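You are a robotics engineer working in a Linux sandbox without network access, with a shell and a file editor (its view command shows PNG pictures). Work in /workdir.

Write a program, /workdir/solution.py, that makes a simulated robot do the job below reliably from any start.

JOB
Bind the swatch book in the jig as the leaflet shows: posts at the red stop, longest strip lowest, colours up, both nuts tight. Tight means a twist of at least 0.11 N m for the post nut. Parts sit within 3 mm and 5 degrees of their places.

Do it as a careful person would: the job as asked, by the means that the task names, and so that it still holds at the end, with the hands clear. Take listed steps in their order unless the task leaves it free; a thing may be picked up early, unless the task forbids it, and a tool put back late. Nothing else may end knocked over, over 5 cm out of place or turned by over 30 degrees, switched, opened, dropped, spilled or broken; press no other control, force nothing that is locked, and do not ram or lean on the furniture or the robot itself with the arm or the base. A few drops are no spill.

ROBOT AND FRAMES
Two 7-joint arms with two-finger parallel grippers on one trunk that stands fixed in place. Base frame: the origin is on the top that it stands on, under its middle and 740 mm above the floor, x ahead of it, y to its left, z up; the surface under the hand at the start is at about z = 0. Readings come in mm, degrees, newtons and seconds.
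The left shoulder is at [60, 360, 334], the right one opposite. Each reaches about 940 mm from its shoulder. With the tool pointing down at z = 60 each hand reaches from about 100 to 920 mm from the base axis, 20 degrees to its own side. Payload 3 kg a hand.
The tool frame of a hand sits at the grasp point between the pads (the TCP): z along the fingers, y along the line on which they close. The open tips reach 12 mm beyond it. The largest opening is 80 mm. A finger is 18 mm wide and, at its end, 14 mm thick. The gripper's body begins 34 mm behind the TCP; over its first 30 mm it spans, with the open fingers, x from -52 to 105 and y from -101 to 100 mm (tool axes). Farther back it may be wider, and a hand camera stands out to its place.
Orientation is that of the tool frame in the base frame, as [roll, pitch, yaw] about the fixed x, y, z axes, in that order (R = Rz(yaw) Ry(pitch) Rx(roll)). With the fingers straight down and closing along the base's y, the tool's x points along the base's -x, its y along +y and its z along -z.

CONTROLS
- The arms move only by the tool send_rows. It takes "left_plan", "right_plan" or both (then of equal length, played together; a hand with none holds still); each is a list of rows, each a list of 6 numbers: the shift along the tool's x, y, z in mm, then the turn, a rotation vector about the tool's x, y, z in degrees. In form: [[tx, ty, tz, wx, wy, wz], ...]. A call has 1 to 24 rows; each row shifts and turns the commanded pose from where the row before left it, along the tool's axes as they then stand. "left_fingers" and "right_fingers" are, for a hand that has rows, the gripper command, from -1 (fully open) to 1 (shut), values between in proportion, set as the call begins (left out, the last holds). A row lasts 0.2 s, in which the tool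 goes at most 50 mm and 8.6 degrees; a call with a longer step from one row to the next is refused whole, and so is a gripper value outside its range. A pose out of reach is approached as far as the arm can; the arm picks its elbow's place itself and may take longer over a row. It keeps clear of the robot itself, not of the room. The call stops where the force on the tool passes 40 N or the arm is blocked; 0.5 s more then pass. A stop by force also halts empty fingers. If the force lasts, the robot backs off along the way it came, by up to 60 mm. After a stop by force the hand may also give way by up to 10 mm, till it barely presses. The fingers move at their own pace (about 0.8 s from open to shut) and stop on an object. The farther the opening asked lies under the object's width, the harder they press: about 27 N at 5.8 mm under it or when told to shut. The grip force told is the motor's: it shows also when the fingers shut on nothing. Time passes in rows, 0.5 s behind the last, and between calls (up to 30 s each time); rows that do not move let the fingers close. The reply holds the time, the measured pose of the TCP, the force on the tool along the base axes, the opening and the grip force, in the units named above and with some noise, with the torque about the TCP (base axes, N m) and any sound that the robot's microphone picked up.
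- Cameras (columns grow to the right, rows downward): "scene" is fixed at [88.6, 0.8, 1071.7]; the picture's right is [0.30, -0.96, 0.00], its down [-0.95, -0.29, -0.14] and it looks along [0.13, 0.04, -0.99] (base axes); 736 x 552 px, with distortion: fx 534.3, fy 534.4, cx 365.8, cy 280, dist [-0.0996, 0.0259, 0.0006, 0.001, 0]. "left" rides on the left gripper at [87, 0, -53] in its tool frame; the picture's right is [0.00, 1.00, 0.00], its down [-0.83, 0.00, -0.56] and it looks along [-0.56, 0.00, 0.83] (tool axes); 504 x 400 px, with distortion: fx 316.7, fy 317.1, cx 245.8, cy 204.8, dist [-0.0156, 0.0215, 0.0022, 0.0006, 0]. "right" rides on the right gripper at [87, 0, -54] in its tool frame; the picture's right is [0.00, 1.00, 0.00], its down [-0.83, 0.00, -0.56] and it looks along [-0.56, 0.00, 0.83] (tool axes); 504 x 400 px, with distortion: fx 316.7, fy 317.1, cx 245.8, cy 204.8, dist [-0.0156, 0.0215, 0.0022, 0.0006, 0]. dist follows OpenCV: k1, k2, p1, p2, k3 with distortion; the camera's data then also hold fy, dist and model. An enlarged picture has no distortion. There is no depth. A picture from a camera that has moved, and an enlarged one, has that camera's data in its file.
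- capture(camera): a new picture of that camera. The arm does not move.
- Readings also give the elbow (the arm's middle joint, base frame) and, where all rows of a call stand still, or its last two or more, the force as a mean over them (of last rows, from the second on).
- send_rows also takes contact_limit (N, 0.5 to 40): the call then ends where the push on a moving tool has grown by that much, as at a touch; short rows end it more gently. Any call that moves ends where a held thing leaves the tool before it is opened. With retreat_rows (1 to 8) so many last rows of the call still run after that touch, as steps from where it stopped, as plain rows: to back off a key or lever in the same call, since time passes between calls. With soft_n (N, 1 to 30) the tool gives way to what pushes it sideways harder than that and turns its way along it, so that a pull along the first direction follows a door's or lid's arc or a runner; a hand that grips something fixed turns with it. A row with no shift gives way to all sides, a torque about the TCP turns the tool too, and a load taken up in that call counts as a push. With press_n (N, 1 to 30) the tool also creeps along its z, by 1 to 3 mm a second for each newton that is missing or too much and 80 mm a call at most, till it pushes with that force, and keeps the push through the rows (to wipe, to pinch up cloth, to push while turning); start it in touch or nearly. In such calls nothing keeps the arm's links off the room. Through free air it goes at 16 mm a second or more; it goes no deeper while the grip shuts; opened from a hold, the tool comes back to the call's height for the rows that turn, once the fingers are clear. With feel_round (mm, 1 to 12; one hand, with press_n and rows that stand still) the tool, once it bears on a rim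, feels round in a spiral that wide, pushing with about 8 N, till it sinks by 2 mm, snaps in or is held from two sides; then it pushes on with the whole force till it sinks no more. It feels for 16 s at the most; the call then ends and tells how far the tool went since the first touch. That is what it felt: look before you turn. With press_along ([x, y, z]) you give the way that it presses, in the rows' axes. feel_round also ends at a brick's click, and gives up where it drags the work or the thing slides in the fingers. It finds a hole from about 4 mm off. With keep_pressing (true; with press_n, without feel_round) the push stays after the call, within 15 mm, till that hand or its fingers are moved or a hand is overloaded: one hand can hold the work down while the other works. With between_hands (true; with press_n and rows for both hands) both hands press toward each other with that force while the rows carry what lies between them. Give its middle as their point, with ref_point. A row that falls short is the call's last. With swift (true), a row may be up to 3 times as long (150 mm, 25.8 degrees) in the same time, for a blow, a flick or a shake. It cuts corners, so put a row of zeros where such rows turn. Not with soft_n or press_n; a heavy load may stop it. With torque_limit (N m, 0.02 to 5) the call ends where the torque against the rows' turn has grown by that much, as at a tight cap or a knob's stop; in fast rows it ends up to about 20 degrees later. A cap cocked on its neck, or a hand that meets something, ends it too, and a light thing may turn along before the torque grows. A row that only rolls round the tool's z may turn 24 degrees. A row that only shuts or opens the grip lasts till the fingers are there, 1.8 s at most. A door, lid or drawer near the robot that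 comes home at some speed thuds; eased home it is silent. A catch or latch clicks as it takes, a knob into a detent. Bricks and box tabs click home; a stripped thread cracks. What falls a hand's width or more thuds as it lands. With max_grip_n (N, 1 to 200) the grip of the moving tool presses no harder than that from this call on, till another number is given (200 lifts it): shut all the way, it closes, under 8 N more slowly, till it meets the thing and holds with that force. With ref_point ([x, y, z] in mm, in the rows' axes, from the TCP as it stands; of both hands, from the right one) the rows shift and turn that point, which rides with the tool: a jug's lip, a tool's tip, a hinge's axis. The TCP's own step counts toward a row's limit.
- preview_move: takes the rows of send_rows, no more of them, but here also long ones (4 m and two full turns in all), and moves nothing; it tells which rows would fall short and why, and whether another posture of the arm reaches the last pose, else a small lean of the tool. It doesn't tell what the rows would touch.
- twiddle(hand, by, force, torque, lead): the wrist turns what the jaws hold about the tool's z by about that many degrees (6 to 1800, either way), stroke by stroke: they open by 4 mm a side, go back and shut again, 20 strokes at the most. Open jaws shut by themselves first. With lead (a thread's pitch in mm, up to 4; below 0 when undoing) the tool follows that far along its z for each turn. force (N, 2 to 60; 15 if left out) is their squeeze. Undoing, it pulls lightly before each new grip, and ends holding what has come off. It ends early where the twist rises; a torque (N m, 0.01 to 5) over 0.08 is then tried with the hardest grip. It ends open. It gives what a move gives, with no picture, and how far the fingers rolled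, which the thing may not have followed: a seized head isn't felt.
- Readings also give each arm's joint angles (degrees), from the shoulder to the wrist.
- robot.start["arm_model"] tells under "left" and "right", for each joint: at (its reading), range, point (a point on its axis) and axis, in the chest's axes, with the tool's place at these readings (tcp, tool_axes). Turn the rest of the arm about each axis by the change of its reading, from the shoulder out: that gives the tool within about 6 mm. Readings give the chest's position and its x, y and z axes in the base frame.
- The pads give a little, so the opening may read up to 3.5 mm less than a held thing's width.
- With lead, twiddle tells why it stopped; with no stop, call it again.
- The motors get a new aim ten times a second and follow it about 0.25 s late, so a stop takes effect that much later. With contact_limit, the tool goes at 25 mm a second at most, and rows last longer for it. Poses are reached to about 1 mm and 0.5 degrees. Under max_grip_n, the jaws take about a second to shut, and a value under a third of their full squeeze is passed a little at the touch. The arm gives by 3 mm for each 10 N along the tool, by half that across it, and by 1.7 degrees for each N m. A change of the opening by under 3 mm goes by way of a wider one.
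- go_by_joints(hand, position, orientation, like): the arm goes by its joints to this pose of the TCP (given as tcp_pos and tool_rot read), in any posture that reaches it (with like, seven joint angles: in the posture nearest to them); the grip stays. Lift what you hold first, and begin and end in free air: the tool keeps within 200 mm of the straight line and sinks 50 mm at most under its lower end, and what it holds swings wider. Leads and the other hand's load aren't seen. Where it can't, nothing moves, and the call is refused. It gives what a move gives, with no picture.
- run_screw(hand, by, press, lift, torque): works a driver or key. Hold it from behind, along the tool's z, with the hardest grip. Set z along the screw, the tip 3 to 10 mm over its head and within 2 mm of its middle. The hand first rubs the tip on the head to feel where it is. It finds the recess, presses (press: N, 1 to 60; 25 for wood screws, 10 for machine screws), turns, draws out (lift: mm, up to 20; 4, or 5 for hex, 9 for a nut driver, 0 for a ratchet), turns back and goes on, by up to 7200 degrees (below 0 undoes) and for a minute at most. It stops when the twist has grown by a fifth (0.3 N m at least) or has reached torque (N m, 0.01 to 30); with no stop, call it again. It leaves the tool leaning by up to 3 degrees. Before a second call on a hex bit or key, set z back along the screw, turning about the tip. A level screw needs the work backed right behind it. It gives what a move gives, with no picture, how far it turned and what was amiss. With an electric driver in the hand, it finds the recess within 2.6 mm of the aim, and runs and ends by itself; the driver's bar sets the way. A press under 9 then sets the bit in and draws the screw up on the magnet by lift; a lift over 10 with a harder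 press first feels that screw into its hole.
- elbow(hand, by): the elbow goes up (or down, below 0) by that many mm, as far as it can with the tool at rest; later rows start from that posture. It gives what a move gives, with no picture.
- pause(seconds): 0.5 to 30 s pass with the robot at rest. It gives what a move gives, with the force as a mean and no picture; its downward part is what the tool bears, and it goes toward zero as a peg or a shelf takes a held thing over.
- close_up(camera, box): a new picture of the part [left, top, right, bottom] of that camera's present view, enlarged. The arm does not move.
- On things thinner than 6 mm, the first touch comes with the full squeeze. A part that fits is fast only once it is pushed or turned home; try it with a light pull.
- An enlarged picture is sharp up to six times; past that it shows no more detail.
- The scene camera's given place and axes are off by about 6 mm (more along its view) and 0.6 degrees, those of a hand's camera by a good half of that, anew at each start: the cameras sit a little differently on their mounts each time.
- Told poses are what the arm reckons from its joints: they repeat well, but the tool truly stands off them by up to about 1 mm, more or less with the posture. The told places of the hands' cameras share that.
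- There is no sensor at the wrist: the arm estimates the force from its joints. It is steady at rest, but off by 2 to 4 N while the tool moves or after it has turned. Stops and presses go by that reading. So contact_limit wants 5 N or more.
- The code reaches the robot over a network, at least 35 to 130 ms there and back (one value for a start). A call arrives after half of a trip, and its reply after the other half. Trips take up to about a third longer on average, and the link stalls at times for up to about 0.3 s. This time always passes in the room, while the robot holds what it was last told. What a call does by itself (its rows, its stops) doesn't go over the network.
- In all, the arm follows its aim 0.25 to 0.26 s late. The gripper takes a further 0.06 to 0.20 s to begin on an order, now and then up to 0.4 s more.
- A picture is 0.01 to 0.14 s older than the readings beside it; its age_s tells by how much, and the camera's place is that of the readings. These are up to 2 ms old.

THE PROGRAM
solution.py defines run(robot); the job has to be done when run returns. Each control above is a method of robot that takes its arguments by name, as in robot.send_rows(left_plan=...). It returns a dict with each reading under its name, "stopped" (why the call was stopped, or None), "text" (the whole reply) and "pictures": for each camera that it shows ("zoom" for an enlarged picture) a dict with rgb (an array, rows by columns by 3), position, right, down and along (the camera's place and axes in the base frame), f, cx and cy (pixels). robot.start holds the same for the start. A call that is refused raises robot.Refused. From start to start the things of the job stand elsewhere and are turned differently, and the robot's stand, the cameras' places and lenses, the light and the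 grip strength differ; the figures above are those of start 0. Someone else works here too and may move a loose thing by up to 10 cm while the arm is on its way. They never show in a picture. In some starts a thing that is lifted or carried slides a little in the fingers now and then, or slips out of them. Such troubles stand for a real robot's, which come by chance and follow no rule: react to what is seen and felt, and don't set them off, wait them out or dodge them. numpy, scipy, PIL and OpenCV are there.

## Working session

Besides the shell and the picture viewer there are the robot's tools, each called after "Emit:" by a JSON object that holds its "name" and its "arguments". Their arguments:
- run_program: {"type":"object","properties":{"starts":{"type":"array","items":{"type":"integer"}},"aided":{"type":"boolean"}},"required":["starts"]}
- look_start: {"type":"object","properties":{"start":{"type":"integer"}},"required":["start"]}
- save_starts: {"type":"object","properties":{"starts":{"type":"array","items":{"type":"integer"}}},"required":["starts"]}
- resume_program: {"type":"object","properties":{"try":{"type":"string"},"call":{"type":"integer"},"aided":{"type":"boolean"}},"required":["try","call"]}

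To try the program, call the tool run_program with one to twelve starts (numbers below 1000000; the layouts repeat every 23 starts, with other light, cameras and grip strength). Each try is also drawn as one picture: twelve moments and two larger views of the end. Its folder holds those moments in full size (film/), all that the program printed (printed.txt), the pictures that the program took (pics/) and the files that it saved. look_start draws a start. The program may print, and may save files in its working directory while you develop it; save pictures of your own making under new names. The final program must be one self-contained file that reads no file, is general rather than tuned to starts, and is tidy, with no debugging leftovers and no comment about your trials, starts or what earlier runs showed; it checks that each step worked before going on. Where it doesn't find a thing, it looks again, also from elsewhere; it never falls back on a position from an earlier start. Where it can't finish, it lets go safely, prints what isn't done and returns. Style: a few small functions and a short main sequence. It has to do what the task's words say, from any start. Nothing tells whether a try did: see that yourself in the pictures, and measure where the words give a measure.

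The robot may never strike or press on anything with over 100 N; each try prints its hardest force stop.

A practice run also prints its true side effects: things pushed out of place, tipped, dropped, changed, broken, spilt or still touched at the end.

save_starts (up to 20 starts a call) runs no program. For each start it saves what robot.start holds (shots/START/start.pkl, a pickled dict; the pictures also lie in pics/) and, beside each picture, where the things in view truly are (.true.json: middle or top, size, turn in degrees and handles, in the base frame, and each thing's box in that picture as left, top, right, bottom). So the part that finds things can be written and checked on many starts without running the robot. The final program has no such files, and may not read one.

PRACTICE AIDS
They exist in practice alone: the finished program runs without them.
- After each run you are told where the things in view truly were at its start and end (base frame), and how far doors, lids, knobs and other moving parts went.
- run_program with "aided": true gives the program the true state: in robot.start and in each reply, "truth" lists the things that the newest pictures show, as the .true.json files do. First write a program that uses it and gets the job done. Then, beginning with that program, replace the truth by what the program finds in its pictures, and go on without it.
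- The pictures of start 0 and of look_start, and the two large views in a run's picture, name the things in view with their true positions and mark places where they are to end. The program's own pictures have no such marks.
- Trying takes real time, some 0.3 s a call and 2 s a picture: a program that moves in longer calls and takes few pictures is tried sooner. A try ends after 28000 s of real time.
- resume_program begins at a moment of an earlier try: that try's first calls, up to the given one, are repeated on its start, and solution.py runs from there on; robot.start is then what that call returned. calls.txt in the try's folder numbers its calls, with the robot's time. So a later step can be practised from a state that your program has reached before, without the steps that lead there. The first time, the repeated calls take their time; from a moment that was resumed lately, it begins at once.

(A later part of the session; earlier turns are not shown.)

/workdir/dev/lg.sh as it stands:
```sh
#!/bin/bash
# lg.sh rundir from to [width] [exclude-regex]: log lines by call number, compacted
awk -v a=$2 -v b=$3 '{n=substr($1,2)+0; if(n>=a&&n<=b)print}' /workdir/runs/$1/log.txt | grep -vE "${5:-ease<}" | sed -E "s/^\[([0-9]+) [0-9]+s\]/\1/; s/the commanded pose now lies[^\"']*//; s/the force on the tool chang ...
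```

```bash
cd /workdir; dev/lg.sh 042_start32 0 2000 130 | grep -E ">>|=====|STOP|SHORT|left the" | grep -v "LIMIT\|bind " | head -120
```

```text
0 ===== purple strip
13 >> choose purple strip -> (65.2 left0 (66.5 0 0 7 50.0 0.2))
16 >> choose purple strip -> (63.0 left0 (66.5 0 0 7 50.0 0.2))
26 >> pick left0 purple strip -> [16.87 0.2 10.37 0.64 178.9 ]
26 >> free_spot left0 purple strip -> [213.74 -30.39 15. 179.8 0. ]
30 >> set_down left0 purple strip -> None
32 >> choose purple strip -> (63.1 left0 (82.5 0 0 7 50.0 1.4))
38 >> choose purple strip -> (63.0 left0 (82.5 0 0 7 50.0 1.4))
48 >> pick left0 purple strip -> [-0.25 -0. 4.63 -0.05 179.56]
48 >> free_spot left0 purple strip -> [213.74 -30.39 15. 179.8 0. ]
52 >> set_down left0 purple strip -> None
54 >> choose purple strip -> (65.4 left0 (42.5 0 0 7 50.0 2.6))
56 >> choose purple strip -> (65.3 left0 (42.5 0 0 7 50.0 2.6))
66 >> pick left0 purple strip -> [39.77 0.28 4.81 0.57 179.6 ]
66 >> free_spot left0 purple strip -> [213.74 -30.39 15. 179.8 0. ]
70 >> set_down left0 purple strip -> None
72 >> choose purple strip -> (68.6 right0 (26.5 0 0 7 50.0 4.2))
77 >> choose purple strip -> (66.0 right0 (26.5 0 0 7 50.0 4.2))
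87 >> pick right0 purple strip -> [55.42 0.29 5.75 0.38 179.57]
87 >> free_spot right0 purple strip -> [213.74 -30.39 15. 179.8 0. ]
91 >> set_down right0 purple strip -> None
93 >> choose purple strip -> (69.8 right0 (66.5 0 0 3 50.0 4.2))
95 >> choose purple strip -> (70.1 right0 (66.5 0 0 3 50.0 4.2))
105 >> pick right0 purple strip -> [17.4 0.19 9.42 0.67 179.56]
105 >> free_spot right0 purple strip -> [213.74 -30.39 15. 179.8 0. ]
109 >> set_down right0 purple strip -> None
111 >> choose purple strip -> (70.8 right0 (82.5 180 0 7 50.0 1.4))
114 >> choose purple strip -> (69.3 right0 (82.5 180 0 7 50.0 1.4))
124 >> pick right0 purple strip -> [0.67 0.2 4.91 179.89 179.65]
124 >> free_spot right0 purple strip -> [213.74 -30.39 15. 179.8 0. ]
128 >> set_down right0 purple strip -> None
130 >> choose purple strip -> (73.2 left0 (42.5 180 0 7 50.0 2.6))
139 >> choose purple strip -> (71.0 left0 (42.5 180 0 7 50.0 2.6))
149 >> pick left0 purple strip -> [-40.27 0.02 5.54 179.99 179.54]
149 >> free_spot left0 purple strip -> [213.74 -30.39 15. 179.8 0. ]
153 >> set_down left0 purple strip -> None
```

```bash
cd /workdir && wc -l src/*.py && cp -r src dev/src_042 && cat src/a_head.py src/c_arm.py
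```

```text
  135 src/a_head.py
  364 src/b_vision.py
  211 src/c_arm.py
  178 src/d_bench.py
  267 src/e_plan.py
  345 src/f_task.py
 1500 total
"""Binds the swatch book: back cover into the jig, strips and front cover onto its posts, two nuts.

Lengths are in mm, angles in degrees; a pose is a 4 x 4 matrix in the base frame. The frame of a
plate sits in the middle of its top face, x pointing to the end with the holes. The jig's frame
sits on the table, x pointing to the red stop. A nut's frame sits in the middle of its foot.
"""
from collections import namedtuple
from itertools import product

import cv2
import numpy as np
from scipy.ndimage import gaussian_filter1d
from scipy.spatial import KDTree
from scipy.spatial.transform import Rotation

Part = namedtuple("Part", "name paint length")
PLATES = [Part("back cover", "black", 176), Part("purple strip", "purple", 165),
          Part("blue strip", "blue", 154), Part("teal strip", "teal", 143),
          Part("green strip", "green", 132), Part("yellow strip", "yellow", 121),
          Part("orange strip", "orange", 110), Part("red strip", "red", 99),
          Part("front cover", "white", 88)]
NUTS = [Part("first nut", "brass", 23.4), Part("second nut", "brass", 23.4)]
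BACK, FRONT = PLATES[0], PLATES[-1]
WIDTH, THICK = 50.0, 3.0
HOLES, HOLE_RADIUS = (16.0, 68.0), 3.5          # measured from the end of a plate
POST_HEIGHT = 34.0                              # above the back cover
BED_HEIGHT, STOP_HEIGHT = 16.0, 19.4
RAIL_HEIGHT, BOARD_HEIGHT = 12.0, 3.0           # of the racks at both ends of the jig and the rest behind it
NUT_PROFILE = ((8.5, 0), (8.5, 4), (11.7, 11), (11.7, 21.5), (10.5, 23))    # radius, height
NUT_MIDDLE, NUT_KNURL = 11.6, 16.0              # heights above its foot
WORK_AREA = (560.0, 330.0)                      # how far parts may lie from the jig, along and across it
PITCH, TWIST = 1.0, 0.16                        # of the thread; N m to which a nut is tightened

AIMS = ((0, 0), (0, 0), (0, 1.6), (0, -1.6), (1.6, 0), (-1.6, 0))           # tried in turn over a post
RUB = (2.5, 3.0)                                # how far the back cover is rubbed along and across the jig
CARRY = 90.0                                    # height of the TCP on its way
DETOUR = 60.0                                   # cost of setting a part down for another grip
BLOCKED = 1000.0                                # cost of a grip that the fingers cannot get to
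FLOORS = (0, 9, 20, 31, 43)                     # heights at which a stray part is sought
# Rounds of looking over the table: x and z of the TCP, lean of the tool, and the places along y.
LOOKOUTS = ((360, 440, 27, (640, 330, 20, -290)), (330, 380, 42, (760, 460, 160, -140, -440)),
            (430, 330, 22, (-420, -180, 60, 300, 540, 780)))
TIPPING = 70.0                                  # turn of the hand that sets a toppled nut up
PRESS_OPENING = 16.0                            # of the fingers as they slide a plate
NUT_OPENING = 46.0                              # as they come to a nut on its post, or leave it
FINGER_TIP, FINGER_THICK = 12.0, 14.2
HAND = ((0, 75, -60), (0, -75, -60), (85, 0, -60), (-28, 0, -60))           # its ends, its camera, its back
COLUMN_RADIUS = 129.0                           # how far those points keep from the axis of the arm's base
# Edges of the finger at +y as its camera sees them, y counted from the face of the pad.
FINGER_EDGES = (((6.4, 9, 11.55), (6.4, 1, 11.55)), ((8.8, 14.15, -4), (8.8, 14.1, 7)),
                ((-8.8, 0, 0), (-8.8, 0, -5.2)), ((-8.8, 1, -5.67), (-8.8, 7, -5.67)),
                ((9, 22.9, -17), (9, 16, -7)), ((-9, 8.42, -7), (-9, 13.53, -17)))

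TABLE_RGB = np.array([0.87, 1.0, 0.81])
# Ranges of hue, saturation and brightness (that of the table nearby is 1).
PAINTS = {"table": ((65, 150), (0.10, 0.31), (0, 9)), "red": ((-20, 12), (0.35, 1), (0.3, 9)),
          "orange": ((13, 28), (0.5, 1), (0.8, 9)), "yellow": ((38, 62), (0.45, 1), (0.9, 9)),
          "green": ((95, 140), (0.31, 1), (0.6, 9)), "teal": ((160, 198), (0.3, 1), (0.4, 9)),
          "blue": ((205, 245), (0.3, 1), (0.4, 9)), "purple": ((250, 300), (0.22, 1), (0.3, 9)),
          "brass": ((33, 62), (0.38, 1), (0, 9)),
          "black": ((-40, 320), (0, 0.2), (0, 0.62)), "grey": ((-40, 320), (0, 0.12), (0.5, 1.3)),
          "white": ((-40, 320), (0, 0.13), (1.15, 9)), "underside": ((-40, 320), (0, 0.14), (0.9, 9)),
          "paper": ((25, 75), (0.04, 0.2), (0.95, 9))}


class Unfinished(Exception):
    """A step could not be done."""


# ---------------------------------------------------------------- geometry

def shift(x=0.0, y=0.0, z=0.0):
    pose = np.eye(4)
    pose[:3, 3] = x, y, z
    return pose


def turn(x=0.0, y=0.0, z=0.0):
    pose = np.eye(4)
    pose[:3, :3] = Rotation.from_rotvec([x, y, z], degrees=True).as_matrix()
    return pose


def inverse(pose):
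    return np.linalg.inv(pose)


def apply(pose, points):
    return np.asarray(points, float) @ pose[:3, :3].T + pose[:3, 3]


def between(first, second):
    """Shift and rotation vector that lead from one pose to another, in the axes of the first."""
    step = inverse(first) @ second
    return np.r_[step[:3, 3], Rotation.from_matrix(step[:3, :3]).as_rotvec(degrees=True)]


def heading(pose):
    return np.degrees(np.arctan2(-pose[0, 1], pose[1, 1]))


def tilt(pose):
    return np.degrees(np.arccos(min(1.0, abs(pose[2, 2]))))


def level(pose, z=None):
    return shift(pose[0, 3], pose[1, 3], pose[2, 3] if z is None else z) @ turn(z=heading(pose))


def raised(pose, z=CARRY):
    return shift(z=max(0.0, z - pose[2, 3])) @ pose


def close(first, second, distance, angle):
    way = between(first, second)
    return np.linalg.norm(way[:3]) < distance and np.linalg.norm(way[3:]) < angle


def wrap(angle, middle=0.0):
    return (angle - middle + 180) % 360 - 180 + middle


def grid(xs, ys, zs=(0.0,)):
    return np.stack(np.meshgrid(xs, ys, zs, indexing="ij"), -1).reshape(-1, 3).astype(float)


def upper_face(plate):
    """The frame of whichever face of a plate is up."""
    return plate if plate[2, 2] > 0 else plate @ FLIP


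DOWN = turn(y=180)
FLIP = shift(z=-THICK) @ turn(x=180)                        # from one face of a plate to the other
BRASSY_STEPS = grid((-33, -11), (-25, 25), (12, 18))        # what shows of the bound yellow and orange strips



# ---------------------------------------------------------------- an arm

class Arm:
    """One arm with its gripper and camera.

    Its posture is 0 with the wrist between base and hand, as usual. Close to its own base the arm
    only reaches with the wrist swung round beyond the hand, one way (1) or the other (-1).
    """

    def __init__(self, robot, side):
        self.robot, self.side, self.sign = robot, side, 1 if side == "left" else -1
        self.model, self.chest = robot.start["arm_model"][side], shift(*robot.start["chest position"])
        self.shoulder = apply(self.chest, self.model["point"][0])
        self.base = shift(*self.shoulder[:2])
        self.rest = self.base @ turn(z=60 * self.sign) @ shift(360, 0, 300) @ DOWN
        self.ready = shift(460, 180 * self.sign, 330) @ turn(z=-90 * self.sign) @ DOWN
        self.read(robot.start)
        self.lens = robot.start["pictures"][side]
        camera = shift(*self.lens["position"])
        camera[:3, :3] = Rotation.from_matrix(
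            np.c_[self.lens["right"], self.lens["down"], self.lens["along"]]).as_matrix()
        self.mount, self.balance, self.calibrated = inverse(self.pose) @ camera, np.ones(3), False

    def read(self, reply):
        self.pose = shift(*reply[self.side + "_tcp_pos"])
        self.pose[:3, :3] = Rotation.from_euler("xyz", reply[self.side + "_tool_rot"], degrees=True).as_matrix()
        self.opening = reply[self.side + "_gripper_width"]
        self.loaded = self.opening > 12 and reply[self.side + "_gripper_force"] > 5
        self.joints, self.stopped = np.array(reply[self.side + "_joint angles"]), reply.get("stopped")
        self.posture = int(np.sign(self.joints[4])) if abs(self.joints[4]) > 90 and self.joints[5] < 12 else 0
        return reply

    def calibrate(self, picture):
        """Finds from the open fingers in a picture how the camera sits on its mount."""
        guesses = [shift(*self.mount[:3, :3] @ offset) for offset in grid(range(-6, 7, 3), range(-6, 7, 3), (-4, 0, 4))]
        fit = best_fit(View(picture, self.mount, np.ones(3)), fingers_outline(self.opening), guesses,
                       (4, 4, 4, 0.3, 0.3, 0.3), 2)
        self.balance = white_balance(picture)
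        if fit.quality > 0.7:
            self.mount, self.calibrated = inverse(fit.pose) @ self.mount, True

    def look(self):
        box = [0, 0, *self.lens["rgb"].shape[1::-1]]
        picture = self.robot.close_up(camera=self.side, box=box)["pictures"]["zoom"]
        if not self.calibrated:
            self.calibrate(picture)
        feet = [ARM_FOOT + self.base[:3, 3] * (1, side, 1) for side in (1, -1)]
        return View(picture, self.pose @ self.mount, self.balance, finger_blocks(self.pose, self.opening) + feet)

    def tool_at(self, joints):
        pose = shift(*self.model["tcp"])
        pose[:3, :3] = Rotation.from_matrix(np.transpose(self.model["tool_axes"])).as_matrix()
        for point, axis, angle in list(zip(self.model["point"], self.model["axis"], joints - self.model["at"]))[::-1]:
            pose = shift(*point) @ turn(*np.multiply(axis, angle)) @ inverse(shift(*point)) @ pose
        return self.chest @ pose

    def last_joint(self, tool, posture):
        """How far the last joint is from the middle of its range at a tool pose."""
        x, y, _ = apply(inverse(tool), self.shoulder)
        return wrap(self.sign * np.degrees(np.arctan2(y, x)) + 45 - 115 * posture)

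    def bearing(self, pose):
        return np.angle(complex(*(pose[:2, 3] - self.shoulder[:2])), deg=True)

    def twist(self):
        return wrap(self.last_joint(self.pose, self.posture), self.joints[6] + 45)

    def column_gap(self, tool):
        return np.linalg.norm((apply(tool, HAND) - self.shoulder)[:, :2], axis=1).min() - COLUMN_RADIUS

    def leeway(self, way):
        """How far, up to a quarter turn, the hand can roll one way (1 or -1) before it meets the arm's column."""
        return 15 * int(np.cumprod([self.column_gap(self.pose @ turn(z=way * roll)) > 0 for roll in range(15, 91, 15)]).sum())

    def reaches(self, tool, posture):
        x, y, z = apply(inverse(tool), self.shoulder)
        radius, rise, twist = np.hypot(x, y), z + 207, abs(self.last_joint(tool, posture))
        if np.hypot(*(tool[:2, 3] - self.shoulder[:2] * (1, -1))) < 265 or self.column_gap(tool) < 0:
            return False
        if posture:
            flange = np.linalg.norm((apply(tool, (0, 0, -200)) - self.shoulder)[:2])
            return (min(radius, flange) > max(150, tool[2, 3] + 96) and radius < min(385, 290 - 2.7 * rise)
                    and tool[2, 3] < 135 and twist < 124)
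        return (188 if 30 < tilt(tool) < 50 else 228) < np.hypot(radius - 88, rise) < 708 and twist < 150

    def postures(self, *tools):
        """The postures that reach all of these tool poses, the present one first."""
        return [posture for posture in (self.posture, 0, 1, -1) if all(self.reaches(tool, posture) for tool in tools)]

    def move(self, *poses, pace=40.0, opening=None, **options):
        """Goes straight through the poses at pace mm a row; False if it did not get there."""
        path = [self.pose]
        for pose in poses:
            start, way = path[-1], between(path[-1], pose)
            count = int(max(np.linalg.norm(way[:3]) / pace, np.linalg.norm(way[3:]) / 8)) + 1
            path += [start @ shift(*step[:3]) @ turn(*step[3:]) for step in np.linspace(way / count, way, count)]
        if opening is not None:
            options[self.side + "_fingers"] = float(1 - opening / 40)
        for first in range(0, len(path) - 1, 24):
            leg = path[first:first + 25]
            options[self.side + "_plan"] = [between(*pair).tolist() for pair in zip(leg, leg[1:])]
            self.read(self.robot.send_rows(**options))
            if self.stopped or not close(self.pose, leg[-1], 5, 4):
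                return False
        return True

    def fingers(self, opening):
        self.move(self.pose, opening=opening)

    def ease(self, tool):
        """Comes down on a pose in short steps, each of which takes out what the last one missed."""
        return all(self.move(shift(z=height) @ tool, pace=15) or (height > 2 and not self.stopped) for height in (7, 4, 2, 0))

    def ascent(self, pose):
        """Poses up to the carrying height; close to its base the arm must move outward to get there."""
        spoke = pose[:2, 3] - self.shoulder[:2]
        radius = np.linalg.norm(spoke)
        return [raised(pose, min(CARRY, radius - 98)), shift(*spoke * max(0, 205 / radius - 1)) @ raised(pose)]

    def over(self, pose):
        return self.ascent(pose)[-1]

    def lift(self, **options):
        self.move(*self.ascent(self.pose), pace=20, **options)

    def route(self, target):
        """Poses up, round the arm's own base and down, turning the way that the last joint allows."""
        up, down = self.ascent(self.pose), self.ascent(target)[::-1]
        ends = [up[-1], down[0]]
        spokes = [complex(*(end[:2, 3] - self.shoulder[:2])) for end in ends]
        twist = self.last_joint(ends[1], self.posture) - self.twist()
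        swing = wrap(heading(ends[1]) - heading(ends[0]), self.sign * twist + np.diff(np.angle(spokes, True))[0])
        lean = between(turn(z=swing) @ ends[0], ends[1])[3:]
        poses = up
        for share in np.linspace(0, 1, 2 + int(max(abs(swing) / 25, abs(spokes[1] - spokes[0]) / 78)))[1:-1]:
            pose = turn(z=share * swing) @ ends[0] @ turn(*share * lean)
            pose[:3, 3] = (1 - share) * ends[0][:3, 3] + share * ends[1][:3, 3]
            spoke = pose[:2, 3] - self.shoulder[:2]
            pose[:2, 3] += spoke * max(0, (260 if self.posture else 330) / np.linalg.norm(spoke) - 1)
            poses.append(pose)
        return poses + down + [target]

    def stance(self, posture, bearing, twist):
        """The joints that hold the hand low beside the base, in the direction of a bearing."""
        joints = np.array([-74, 14, 84, 154, 149, -28, -28] if posture else [0, -9, 0, 165, 0, 24, 0], float)
        joints[::2] *= posture
        return joints + (-self.sign * bearing, 0, 0, 0, 0, 0, twist - 45)

    def swing(self, joints, tool=None):
        """Goes by the joints, in hops so short that a held part barely tips; a given tool pose is kept."""
        hops = 1 + int(abs(joints - self.joints)[:6].max() / (80 if tool is None and not self.loaded else 30))
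        for like in np.linspace(self.joints, joints, hops + 1)[1:]:
            pose = self.tool_at(like) if tool is None else tool
            angles = Rotation.from_matrix(pose[:3, :3]).as_euler("xyz", degrees=True)
            try:
                self.read(self.robot.go_by_joints(hand=self.side, position=pose[:3, 3].tolist(),
                                                  orientation=angles.tolist(), like=like.tolist()))
            except self.robot.Refused:
                continue

    def is_askew(self):
        return abs(self.joints[4]) < 135 and self.joints[3] > 145 if self.posture else abs(self.joints[[2, 4]]).max() > 60

    def straighten(self):
        """Brings an elbow that has wandered sideways back up, with the tool at rest."""
        joints = self.stance(self.posture, self.bearing(self.pose), self.twist())
        joints[:4] = joints[0] + 44 * self.posture, joints[1], 35 * self.posture, self.joints[3]
        self.swing(joints, self.pose)

    def glide(self, target, opening=None):
        """Follows the route to a pose, straightening the arm where it has wandered or falls short."""
        for attempt in range(3):
            if attempt or (self.posture == 0 and self.is_askew()):
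                self.lift()
                self.straighten()
            if self.move(*self.route(target), opening=opening):
                return True
            if self.stopped and "blocked" not in self.stopped:
                break
        return False

    def change_posture(self, posture, target):
        """Swings the wrist round, off to one side where there is room for it."""
        bearing = 50 if self.pose[1, 3] + target[1, 3] > 2 * self.shoulder[1] else -50
        if self.glide(self.tool_at(self.stance(self.posture, bearing, 58 * (posture - self.posture)))):
            if self.posture == 0 and abs(self.joints[2]) > 45:
                self.straighten()
            self.swing(self.stance(posture, bearing, 58 * (self.posture - posture)))
        return self.posture == posture

    def travel(self, target, *onward, opening=None):
        """Goes to a pose over the things on the table, in a posture that also reaches the onward poses."""
        posture = (self.postures(target, *onward) + self.postures(target) + [self.posture])[0]
        loaded = self.loaded and opening is None
        while posture != self.posture:
            if not self.change_posture(0 if self.posture else posture, target) or loaded > self.loaded:
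                return False
        arrived = self.glide(target, opening)
        if arrived and self.posture and self.is_askew() and target[2, 3] > 80:
            self.straighten()
        return arrived

    def hold_out(self):
        """From the ready pose, turns the fingers towards the other hand."""
        self.straighten()
        return self.move(self.ready @ turn(y=-90) @ shift(z=150))

    def park(self):
        return close(self.pose, self.rest, 20, 20) or self.travel(self.rest) or self.travel(self.rest)
```

```bash
cd /workdir && cat src/d_bench.py src/e_plan.py
```

```text
# ---------------------------------------------------------------- the bench

def surface(part):
    """Points on a part, in its own frame."""
    if part in NUTS:
        return np.vstack([ring(0, z, radius, 12)[:, :3] for radius, z in NUT_PROFILE])
    face = grid(np.linspace(-0.5, 0.5, 23) * part.length, np.linspace(-0.5, 0.5, 5) * WIDTH)
    return np.r_[face, grid(hole_places(part), [0], (12, 24, POST_HEIGHT))] if part is BACK else face


def fixtures():
    """Points on the jig, the racks and the rest, in the frame of the jig."""
    racks = [x for x in range(-405, 406, 5) if abs(x) > 120]
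    return np.vstack([edges[:, :3] for edges, _ in jig_outline(np.zeros(3))] + [
        grid(racks, (-28, -20, 20, 28), [RAIL_HEIGHT]), grid(racks, (-7, 7), [BOARD_HEIGHT]),
        grid((-64, -56, 56, 64), range(-140, -79, 5), [RAIL_HEIGHT]), grid(range(-50, 51, 10), (-120, -100), [BOARD_HEIGHT])])


def gap(points, low, high):
    """How far the nearest point is from a box."""
    return np.maximum(low - points, points - high).max(1).min(initial=99)


def room(obstacles, tool, opening, shut=0):
    """How much room the gripper has at a pose, up to 6 mm, as its fingers go between two openings.

    The body's counts a quarter, and that in the nooks between the hand and its camera only just counts.
    """
    points = apply(inverse(tool), obstacles)
    points[:, 1] = abs(points[:, 1])
    points = points[(abs(points[:, 0] - 30) < 102) & (points[:, 1] < 122)]
    body = gap(points, (-52, -1, -200), (110, 101, -34)) / 4 + 1
    if body < 0.45:
        nook = min(gap(points, (-23, -1, -200), (23, 103, -34)), gap(points, (-53, -1, -200), (110, 19, -36)))
        body = max(body, min(0.3 + nook / 100, 0.3 + nook / 3, 0.45))
    over_table = apply(tool, grid((-52, 105), (-101, 101), [-34]))[:, 2].min() - 3
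    return min(gap(points, (-9, shut / 2 - 1, -6), (9, opening / 2 + FINGER_THICK, FINGER_TIP - 2)),
               gap(points, (-11, opening / 2 + 7, -34), (11, opening / 2 + 30, -8)), body, over_table / 4, 6)


class Bench:
    """The two arms and what they have seen of the table."""

    def __init__(self, robot):
        self.arms = [Arm(robot, "left"), Arm(robot, "right")]
        self.ground = {paint: np.zeros((len(MAP_X), len(MAP_Y)), np.float32) for paint in ("table", "paper")}
        self.loose, self.bound, self.sought = {}, [], []
        self.jig = self.book = self.fixed = None

    def make_way_for(self, arm):
        if not all(other.park() for other in self.arms if other is not arm):
            raise Unfinished("one arm cannot get out of the other's way")

    def chart(self, view):
        for paint, image in self.ground.items():
            np.maximum(image, from_above(view, view.paint(paint), 0), out=image)

    def share_of(self, paint, points):
        return sample(self.ground[paint], (points[:, 1::-1] - (MAP_Y[0], MAP_X[0])) / CELL).mean()

    def leaflets(self):
        """Points on the leaflets, which lean back from where the table behind the jig meets paper."""
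        foot = np.roll(self.ground["table"], 2, 0) * np.roll(self.ground["paper"], -2, 0) > 0.3
        foot = cv2.morphologyEx(np.uint8(foot), cv2.MORPH_OPEN, np.ones((1, 7)))
        foot = cv2.dilate(foot, np.ones((1, 15))) * (MAP_X > self.jig[0, 3] + 170)[:, None]
        feet = [(MAP_X[column.argmax()] + 5, y) for column, y in zip(foot.T[::4], MAP_Y[::4]) if column.any()]
        return np.reshape([(x + 0.58 * z, y, z) for x, y in feet for z in range(0, 160, 12)], (-1, 3))

    def strangers(self):
        """Points round whatever else covers the table: it is taken to be low, but far back as tall as a can."""
        far = self.jig[0, 3] + 300
        covered = np.uint8(self.ground["table"] - self.ground["paper"] * (MAP_X > far)[:, None] < 0.3)
        covered = cv2.morphologyEx(cv2.morphologyEx(covered, cv2.MORPH_CLOSE, None), cv2.MORPH_OPEN, np.ones((3, 7)))
        rims = grid(MAP_X, MAP_Y)[(covered > cv2.erode(covered, None)).ravel()][::3]
        rims = rims[KDTree(self.obstacles(None)[:, :2]).query(rims[:, :2])[0] > 24]
        return np.vstack([rims + (0, 0, 18)] + [rims[rims[:, 0] > far] + (0, 0, z) for z in (45, 70, 95)])

    def note_fixed(self):
        """Gathers points on all that is not to be moved."""
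        robot = [apply(arm.base, ARM_FOOT) for arm in self.arms] + [ring(0, z, 50, 24)[:, :3] for z in range(0, 250, 40)]
        self.fixed = apply(self.jig, fixtures())
        self.fixed = np.vstack([self.fixed, self.strangers(), self.leaflets(), *robot])

    def note_jig(self, views):
        fits = [fit for fit in map(find_jig, views) if fit]
        if fits:
            self.jig = level(max(fits, key=lambda fit: fit.quality).pose, 0)
            self.book = self.jig @ shift(z=BED_HEIGHT + THICK)
        return bool(fits)

    def note_book(self, view):
        """Measures in a close view where the book is, or where the empty jig will hold it."""
        if self.bound:
            covered = THICK * (min(len(self.bound), len(PLATES)) - 1)
            nuts = len(self.bound) - len(PLATES)
            posts = posts_outline(covered, hole_places(BACK)[slice(None) if nuts < 0 else slice(nuts, nuts + 1)])
            offsets = (-3, 0, 3) if nuts < 0 else [0]
            guesses = [level(self.book, BED_HEIGHT + THICK) @ shift(*offset) for offset in grid(offsets, offsets)]
            rough = best_fit(view, posts, guesses, (1.5, 1.5, 0.1, 0.1, 0.1, 0.3), 2.5).pose
            pose, quality, _ = fit_outline(view, posts, rough, (1.5, 1.5, 0.5, 0.1, 0.1, 0.3), 1.5)
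        else:
            pose, quality, _ = best_fit(view, jig_outline, [self.jig @ shift(y=y) for y in (-4, 0, 4)],
                                        (3, 3, 0.7, 0.1, 0.1, 0.6), 4)
            pose = pose @ shift(z=BED_HEIGHT + THICK)
        if quality > 0.5:
            self.book = level(pose)

    def obstacles(self, but):
        poses = {**self.loose, **{part: self.seat(part) for part in self.bound}}
        return np.vstack([self.fixed] + [apply(pose, surface(part)) for part, pose in poses.items() if part != but])

    def seat(self, part):
        """Where a part belongs."""
        if part in NUTS:
            return self.book @ shift(hole_places(BACK)[NUTS.index(part)], 0, THICK * (len(PLATES) - 1))
        return self.book @ shift((BACK.length - part.length) / 2, 0, THICK * PLATES.index(part))

    def find(self, part, views, floors=(0,)):
        """Seeks a part all over some views, a plate also upside down; a nut is not taken for the other nut."""
        taken = [self.loose.get(nut, self.seat(nut)) for nut in NUTS if part in NUTS and nut != part]
        for view in views * (part in NUTS and len(self.bound) >= len(PLATES)):
            view.hide(apply(self.book, BRASSY_STEPS))
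        for overturned in (False, True)[:1 + (part in PLATES[1:])]:
            fits = [fit for view, floor in product(views, floors) for fit in find_part(view, part, floor, overturned)
                    if (abs(between(self.jig, fit.pose)[:2]) < WORK_AREA).all()
                    and not any(view.in_line(fit.pose, pose) for pose in taken)]
            if fits:
                self.loose[part] = max(fits, key=lambda fit: fit.support).pose
                return True
        return False

    def is_seated(self, part):
        limits = (2.2, 2.2, 2, 2.5, 1, 1.5) if part is BACK else (3, 3, 3, 4, 2, 3) if part in PLATES else (5, 5, 9, 30, 30, 181)
        return (abs(between(self.seat(part), self.loose[part])) < limits).all()

    def sight(self, part, view):
        """Brings the parts in a close view up to date; tells whether this one is there and not yet in its place."""
        self.chart(view)
        for other, pose in list(self.loose.items()):
            in_view = view.shows(view.clear, apply(pose, surface(other))).mean() > 0.6
            fit = fit_part(view, other, lookalikes(other, pose)) if in_view or other == part else None
            if fit:
                self.loose[other] = fit.pose
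            elif other == part:
                del self.loose[part]
        if part not in self.loose:
            self.find(part, [view], FLOORS)
        if part in self.loose and self.is_seated(part):
            self.bound.append(part)
            del self.loose[part]
        return part in self.loose

    def look_from(self, x, y, z, lean):
        arm = self.arms[int(y < 100)]
        self.make_way_for(arm)
        arm.travel(shift(x, y, z) @ DOWN @ turn(y=lean), opening=80)
        view = arm.look()
        self.chart(view)
        return view

    def search(self, part):
        """Looks over the table from above, round after round, till the jig and this part are found."""
        first = self.sought.count(part) % len(LOOKOUTS)
        self.sought.append(part)
        for x, z, lean, ys in LOOKOUTS[first:] + LOOKOUTS[:first]:
            views = [self.look_from(x, y, z, lean) for y in ys]
            if self.jig is None and self.note_jig(views):
                self.note_jig([self.look_from(*self.jig[:2, 3] + (55, 0), 140, 27)])
            if self.jig is not None:
                for missing in PLATES + NUTS:
                    if missing not in self.loose and missing not in self.bound:
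                        self.find(missing, views)
                if part in self.loose or self.find(part, views, FLOORS):
                    self.note_fixed()
                    return
        raise Unfinished("I cannot find " + ("the jig" if self.jig is None else "it"))


# ---------------------------------------------------------------- choosing a grip

# place: distance from a plate's end with the holes; yaw, lean: of the tool against the part;
# depth: how far the finger tips reach below the part's frame; span: what the fingers close on.
Grip = namedtuple("Grip", "place yaw lean depth span cost")
END_GRIP = Grip(11, 0, 40, 6, WIDTH, 18)        # keeps the hand beyond the end of a jig that stands close to an arm


def grips(part, pose):
    if part in NUTS:
        ways = [(180, -20, 0), (180, 0, 12), (0, 0, 35)] if tilt(pose) > 45 else [(yaw, 0, 0) for yaw in range(0, 360, 30)]
        return [Grip(part.length / 2, yaw, lean, -5, part.length, cost) for yaw, lean, cost in ways]
    places = [place for place in part.length / 2 + np.arange(-80, 81, 8) if 20 < place < part.length - 9]
    best = part.length / 3 + 14
    edges = [Grip(place, yaw, lean, depth, WIDTH, abs(place - best) / 10 + abs(lean) / 2 + 4 * (depth < 5) + 15 * (place > 90))
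             for place, yaw, lean, depth in product(places, (0, 180), (0, -20, 20), (7, 3))]
    posts = [Grip(np.mean(HOLES), yaw, 0, -10, 58, -5) for yaw in (90, -90)]
    return edges + (posts if part is BACK else [END_GRIP])


def opening_for(grip):
    return grip.span + (6 if grip.span == WIDTH else 12)


def finger_tips(opening):
    """Points on the end faces of the fingers."""
    return grid((-7, 0, 7), np.outer((-1, 1), opening / 2 + np.array([0, 6, 12])).ravel(), [FINGER_TIP])


def bite(pose, tool):
    """How far the pads reach below the top of a plate, on the worse side."""
    pads = apply(inverse(upper_face(pose)) @ tool, grid((-7, 7), (-24, 24), [FINGER_TIP]))
    return -pads[:, 2].reshape(2, 2).min(0).max()


def footing(nut):
    """The level frame under the knurl of a nut; if the nut lies on its side, x points to its top."""
    x, y, _ = apply(nut, (0, 0, NUT_KNURL))
    return shift(x, y, apply(nut, (0, 0, NUT_MIDDLE))[2] - NUT_MIDDLE) @ turn(z=heading(nut))


def upright(part, pose):
    return footing(pose) if part in NUTS else upper_face(pose)


def is_skewed(held):
    return abs(held[1, 2]) > 0.1


def grasp(part, pose, grip):
    """The tool pose for a grip, as deep as the table allows.

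    Where a plate lies rolled with one edge on the table, the fingers stay nearly upright.
    """
    pose = upright(part, pose)
    roll = np.degrees(np.arcsin(pose[2, 1]))
    for unroll in (0, np.clip(roll, -3, 3) - roll):
        tool = (pose @ shift(part.length / 2 - grip.place) @ turn(x=unroll) @ turn(z=grip.yaw) @ DOWN
                @ turn(y=grip.lean) @ shift(z=grip.depth + 0.45 * abs(unroll) - FINGER_TIP))
        tool = shift(z=max(0.0, -0.7 - apply(tool, finger_tips(opening_for(grip)))[:, 2].min())) @ tool
        if grip.span != WIDTH or bite(pose, tool) > 2.5:
            break
    return tool


def placings(part, seat, held):
    """The tool poses that put a held part on a seat."""
    return [seat @ turn(z=yaw) @ inverse(held) for yaw in (range(0, 360, 30) if part in NUTS else [0])]


def awkwardness(arm, tool, postures):
    return 3 * (0 not in postures) + 40 / (4 + max(0.0, arm.column_gap(tool)))


def placing_cost(arm, obstacles, tool, opening, postures):
    """How awkward it is to let go at a tool pose, coming from one of some postures; inf if it cannot be done."""
    able = arm.postures(tool, arm.over(tool))
    space = room(obstacles, shift(z=8) @ tool, opening, opening - 16) if able else 0
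    if space < 0.5:
        return np.inf
    return 3 / space + awkwardness(arm, tool, able) + 6 * set(able).isdisjoint(postures)


def binding_cost(bench, arm, part, held, postures, obstacles):
    """The least cost of bringing a held part to its seat, and the tool pose there."""
    if is_skewed(held) or held[2, 2] > -0.7 or (part in PLATES[1:] and part.length / 2 - inverse(held)[0, 3] > 97):
        return np.inf, None
    opening = part.length + 12 if part in NUTS else WIDTH + 8
    return min(((placing_cost(arm, obstacles, tool, opening, postures), tool)
                for tool in placings(part, bench.seat(part), held)), key=lambda option: option[0])


def can_seat(bench, part):
    """Whether either hand, with any grip, has room to put a part on its seat."""
    seat, obstacles = bench.seat(part), bench.obstacles(part)
    return any(binding_cost(bench, arm, part, inverse(grasp(part, seat, grip)) @ seat, [0], obstacles)[0] < np.inf
               for grip, arm in product(grips(part, seat), bench.arms))


def gripping_cost(obstacles, pose, grip, tool):
    """How risky a grip is; BLOCKED or more if the fingers do not seem to get to it, inf if they surely do not."""
    space = min(room(obstacles, at, opening_for(grip)) for at in (tool, raised(tool)))
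    lack = max(0.3 - space, (7 if grip is END_GRIP else 1.8) - bite(pose, tool) if grip.span == WIDTH else 0, 0)
    return np.inf if lack > 3 else grip.cost + 8 / max(space, 0.3) + BLOCKED * (lack > 0) + 30 * lack


def effort(arm, tool):
    way = between(arm.pose, tool)
    return np.linalg.norm(way[:3]) / 400 + np.linalg.norm(way[3:]) / 120


def is_alike(first, second):
    """Whether two grips put the fingers in much the same place."""
    return abs(first.place - second.place) < 12 and (first.yaw - second.yaw) % 180 == 0


def choose(bench, part, pose, failures):
    """The cheapest cost, arm and grip for a part at a pose. From DETOUR on, the part must be set down between."""
    obstacles, options = bench.obstacles(part), [(np.inf, None, None)]
    failures = [(arm, grip) for arm, grip, where in failures if close(where, pose, 12, 10)]
    for grip in grips(part, pose):
        tool = grasp(part, pose, grip)
        cost = gripping_cost(obstacles, pose, grip, tool)
        for arm in bench.arms:
            postures = arm.postures(tool, arm.over(tool))
            if postures:
                onward = binding_cost(bench, arm, part, inverse(tool) @ pose, postures, obstacles)[0]
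                tried = sum(2.5 * is_alike(old, grip) + ((who, old.yaw) == (arm, grip.yaw)) for who, old in failures)
                awkward = effort(arm, tool) + awkwardness(arm, tool, postures)
                options.append((cost + min(onward, DETOUR) + min(tried, 10) * tried + awkward, arm, grip))
    return min(options, key=lambda option: option[0])


def off_racks(obstacles):
    return obstacles[~np.isin(obstacles[:, 2], (RAIL_HEIGHT, BOARD_HEIGHT))]


def bare_spots(bench, part, near):
    """The poses in which a part would lie free on the bare table, or a plate across a rack; the nearest first."""
    obstacles, height = bench.obstacles(part), 0 if part in NUTS else THICK
    spots = [shift(x, y, height) @ turn(z=yaw) for x, y, yaw in grid(range(140, 460, 20), range(-460, 760, 20), range(0, 360, 90))]
    spots += [bench.jig @ shift(side * x, 0, RAIL_HEIGHT + THICK) @ turn(z=yaw) @ shift(5)
              for x, side, yaw in grid(range(160, 381, 10), (-1, 1), (-90, 90)) if part in PLATES[1:]]
    area = grid(np.linspace(-1, 1, 15) * (part.length / 2 + 20), np.linspace(-1, 1, 9) * (32 if part in NUTS else 46))
    for spot in sorted(spots, key=lambda spot: np.linalg.norm(between(spot, near) / (1, 1, 1, 3, 3, 3))):
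        on_rack = spot[2, 3] > RAIL_HEIGHT
        if on_rack or bench.share_of("table", apply(spot, area)) > 0.98:
            points = apply(inverse(level(spot, 0)), off_racks(obstacles) if on_rack else obstacles)
            if gap(points, area.min(0) - (0, 0, 20), area.max(0) + (0, 0, 60)) > 0:
                yield spot


def free_spot(bench, arm, part, held):
    """A place to set a held part down, if possible one from which it can go straight to its seat."""
    obstacles, usable = bench.obstacles(part), []
    for spot in bare_spots(bench, part, arm.pose @ held):
        if placing_cost(arm, obstacles, spot @ inverse(held), WIDTH + 12, [arm.posture]) < np.inf:
            if choose(bench, part, spot, [])[0] < min(25 + len(usable), DETOUR):
                return spot
            usable.append(spot)
    return usable[0] if usable else None


def flattening(bench, arm, plate):
    """The least step aside, and lift on the way, that bring a rolled plate to lie flat within the fingers' reach."""
    pose, obstacles = upper_face(bench.loose[plate]), bench.obstacles(plate)
    low, high = np.array([-plate.length / 2, -WIDTH / 2, -THICK]), np.array([plate.length / 2, WIDTH / 2, 60])
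    for x, y, lift in sorted(grid(range(-120, 121, 8), range(-120, 121, 8), (5, 20)), key=lambda way: np.linalg.norm(way * (1, 1, 3))):
        spot = level(shift(x, y) @ pose, THICK)
        ground = apply(spot, surface(plate))
        ground = ground[(abs(apply(inverse(pose), ground)) > high + 8).any(1)]
        if (gap(apply(inverse(spot), obstacles), low, high) > 6 and len(ground) and bench.share_of("table", ground) > 0.9
                and arm.reaches(shift(x, y) @ arm.pose, arm.posture)
                and all(gap(apply(inverse(shift(share * x, share * y, lift) @ pose), obstacles), low, high) > 0
                        and room(obstacles, shift(share * x, share * y, lift * (share < 1)) @ arm.pose, WIDTH + 6) > 0
                        for share in np.linspace(0.2, 1, 5))
                and choose(bench, plate, spot, [])[0] < BLOCKED):
            return shift(x, y), shift(z=lift)
    return None


def tipping(bench, arm, nut):
    """A tipped tool pose low over the bare table, with room for the wrist among the things of the job."""
    obstacles = bench.obstacles(nut)
    for spot, aside in product(bare_spots(bench, nut, level(arm.pose)), (0, -40, 40, -80, 80)):
        down = shift(*spot[:2, 3], 39) @ turn(z=arm.bearing(spot) + aside) @ DOWN
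        tool = down @ turn(y=TIPPING)
        along, across, _ = apply(inverse(bench.jig) @ tool, (0, 0, -270))
        if (abs(along) < 420 and abs(across) < 240 and abs(arm.last_joint(down, 0)) < 130 and 0 in arm.postures(shift(z=70) @ down, tool)
                and min(room(obstacles, shift(z=8) @ tool @ shift(z=-back), WIDTH) for back in (0, 90)) > 0):
            return tool
    return None


def top_of(part, pose):
    return footing(pose) @ shift(z=2 * NUT_MIDDLE) if part in NUTS else upper_face(pose)


def stages(pose, step):
    return [shift(*share * step[:3, 3]) @ pose for share in np.linspace(0, 1, 6)]


def pressing(bench, part, step):
    """The cheapest cost, arm, tool pose and opening with which the finger tips press on a part and slide it by a step.

    Both press on its middle or, where that is out of reach, one reaches out to a corner.
    """
    obstacles, top, best = bench.obstacles(None), top_of(part, bench.loose[part]), (np.inf, None, None, None)
    others = bench.obstacles(part)
    corners = grid((-1, 1), (-1, 1), (-1, 1)) * (part.length / 2 - 12, 14, 20 + FINGER_THICK / 2)
    for x, y, finger in [(0, 0, 0)] + list(corners) * (part in PLATES):
        opening, lean = (40, -10) if finger else (PRESS_OPENING, 0)
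        for arm, yaw in product(bench.arms, range(0, 360, 15)):
            tool = level(top @ shift(x, y)) @ turn(z=yaw) @ DOWN @ turn(y=lean) @ shift(0, finger, -FINGER_TIP)
            if arm.postures(tool, step @ tool) and all(room(others, shift(z=3) @ at, opening) > 0 for at in stages(tool, step)):
                cost = effort(arm, tool) + 40 * abs(top[:, 2] @ tool[:, 1])
                cost += sum(placing_cost(arm, obstacles, at, opening, [arm.posture]) for at in (tool, step @ tool))
                best = min(best, (cost, arm, tool, opening), key=lambda option: option[0])
        if best[0] < np.inf:
            break
    return best


def is_rolled(part, pose):
    return part in PLATES and abs(pose[2, 1]) > 0.1


def slides_freely(bench, part, step):
    """Whether a part meets nothing as it slides by a step, and stays on the rails if it lies on them.

    It cannot be drawn down a steep slope of its own face: the fingers would slip.
    """
    top, points = top_of(part, bench.loose[part]), bench.obstacles(part)
    rolled = is_rolled(part, top)
    if top[:3, 2] @ step[:3, 3] > 0.25 * np.linalg.norm(step[:3, 3]):
        return False
    if part in PLATES and top[2, 3] > 8 and not rolled:
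        points = off_racks(points)
        before, after = (abs(between(bench.jig, at)[1]) for at in (top, step @ top))
        if after > max(14, before + 2):
            return False
    corner = np.array([part.length / 2, min(part.length, WIDTH) / 2 * top[2, 2], 50])
    gaps = [gap(apply(inverse(level(pose)), points[~(rolled & (apply(inverse(pose), points)[:, 2] < -THICK))]), -corner, corner)
            for pose in stages(top, step)]
    return min(gaps) >= min(gaps[0] - 0.5, -3 if rolled else 2)


def clearing(bench, part, movable, slides):
    """The least cost of gripping a part after so many slides of the movable parts, with the first part and its step."""
    if slides == 0:
        return choose(bench, part, bench.loose[part], [])
    best = np.inf, None, None
    for distance in (10, 20, 40, 80, 120):
        for other, angle in product(movable, range(0, 360, 45)):
            before = bench.loose[other]
            step = shift(*apply(turn(z=angle + heading(before if is_rolled(other, before) else bench.jig)), (distance, 0, 0)))
            cost = pressing(bench, other, step)[0] if slides_freely(bench, other, step) else np.inf
            if cost < np.inf:
                bench.loose[other] = step @ before
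                cost += distance / 8 + clearing(bench, part, movable, slides - 1)[0]
                bench.loose[other] = before
                best = min(best, (cost, other, step), key=lambda option: option[0])
        if best[0] < 50 * slides:
            break
    return best
```

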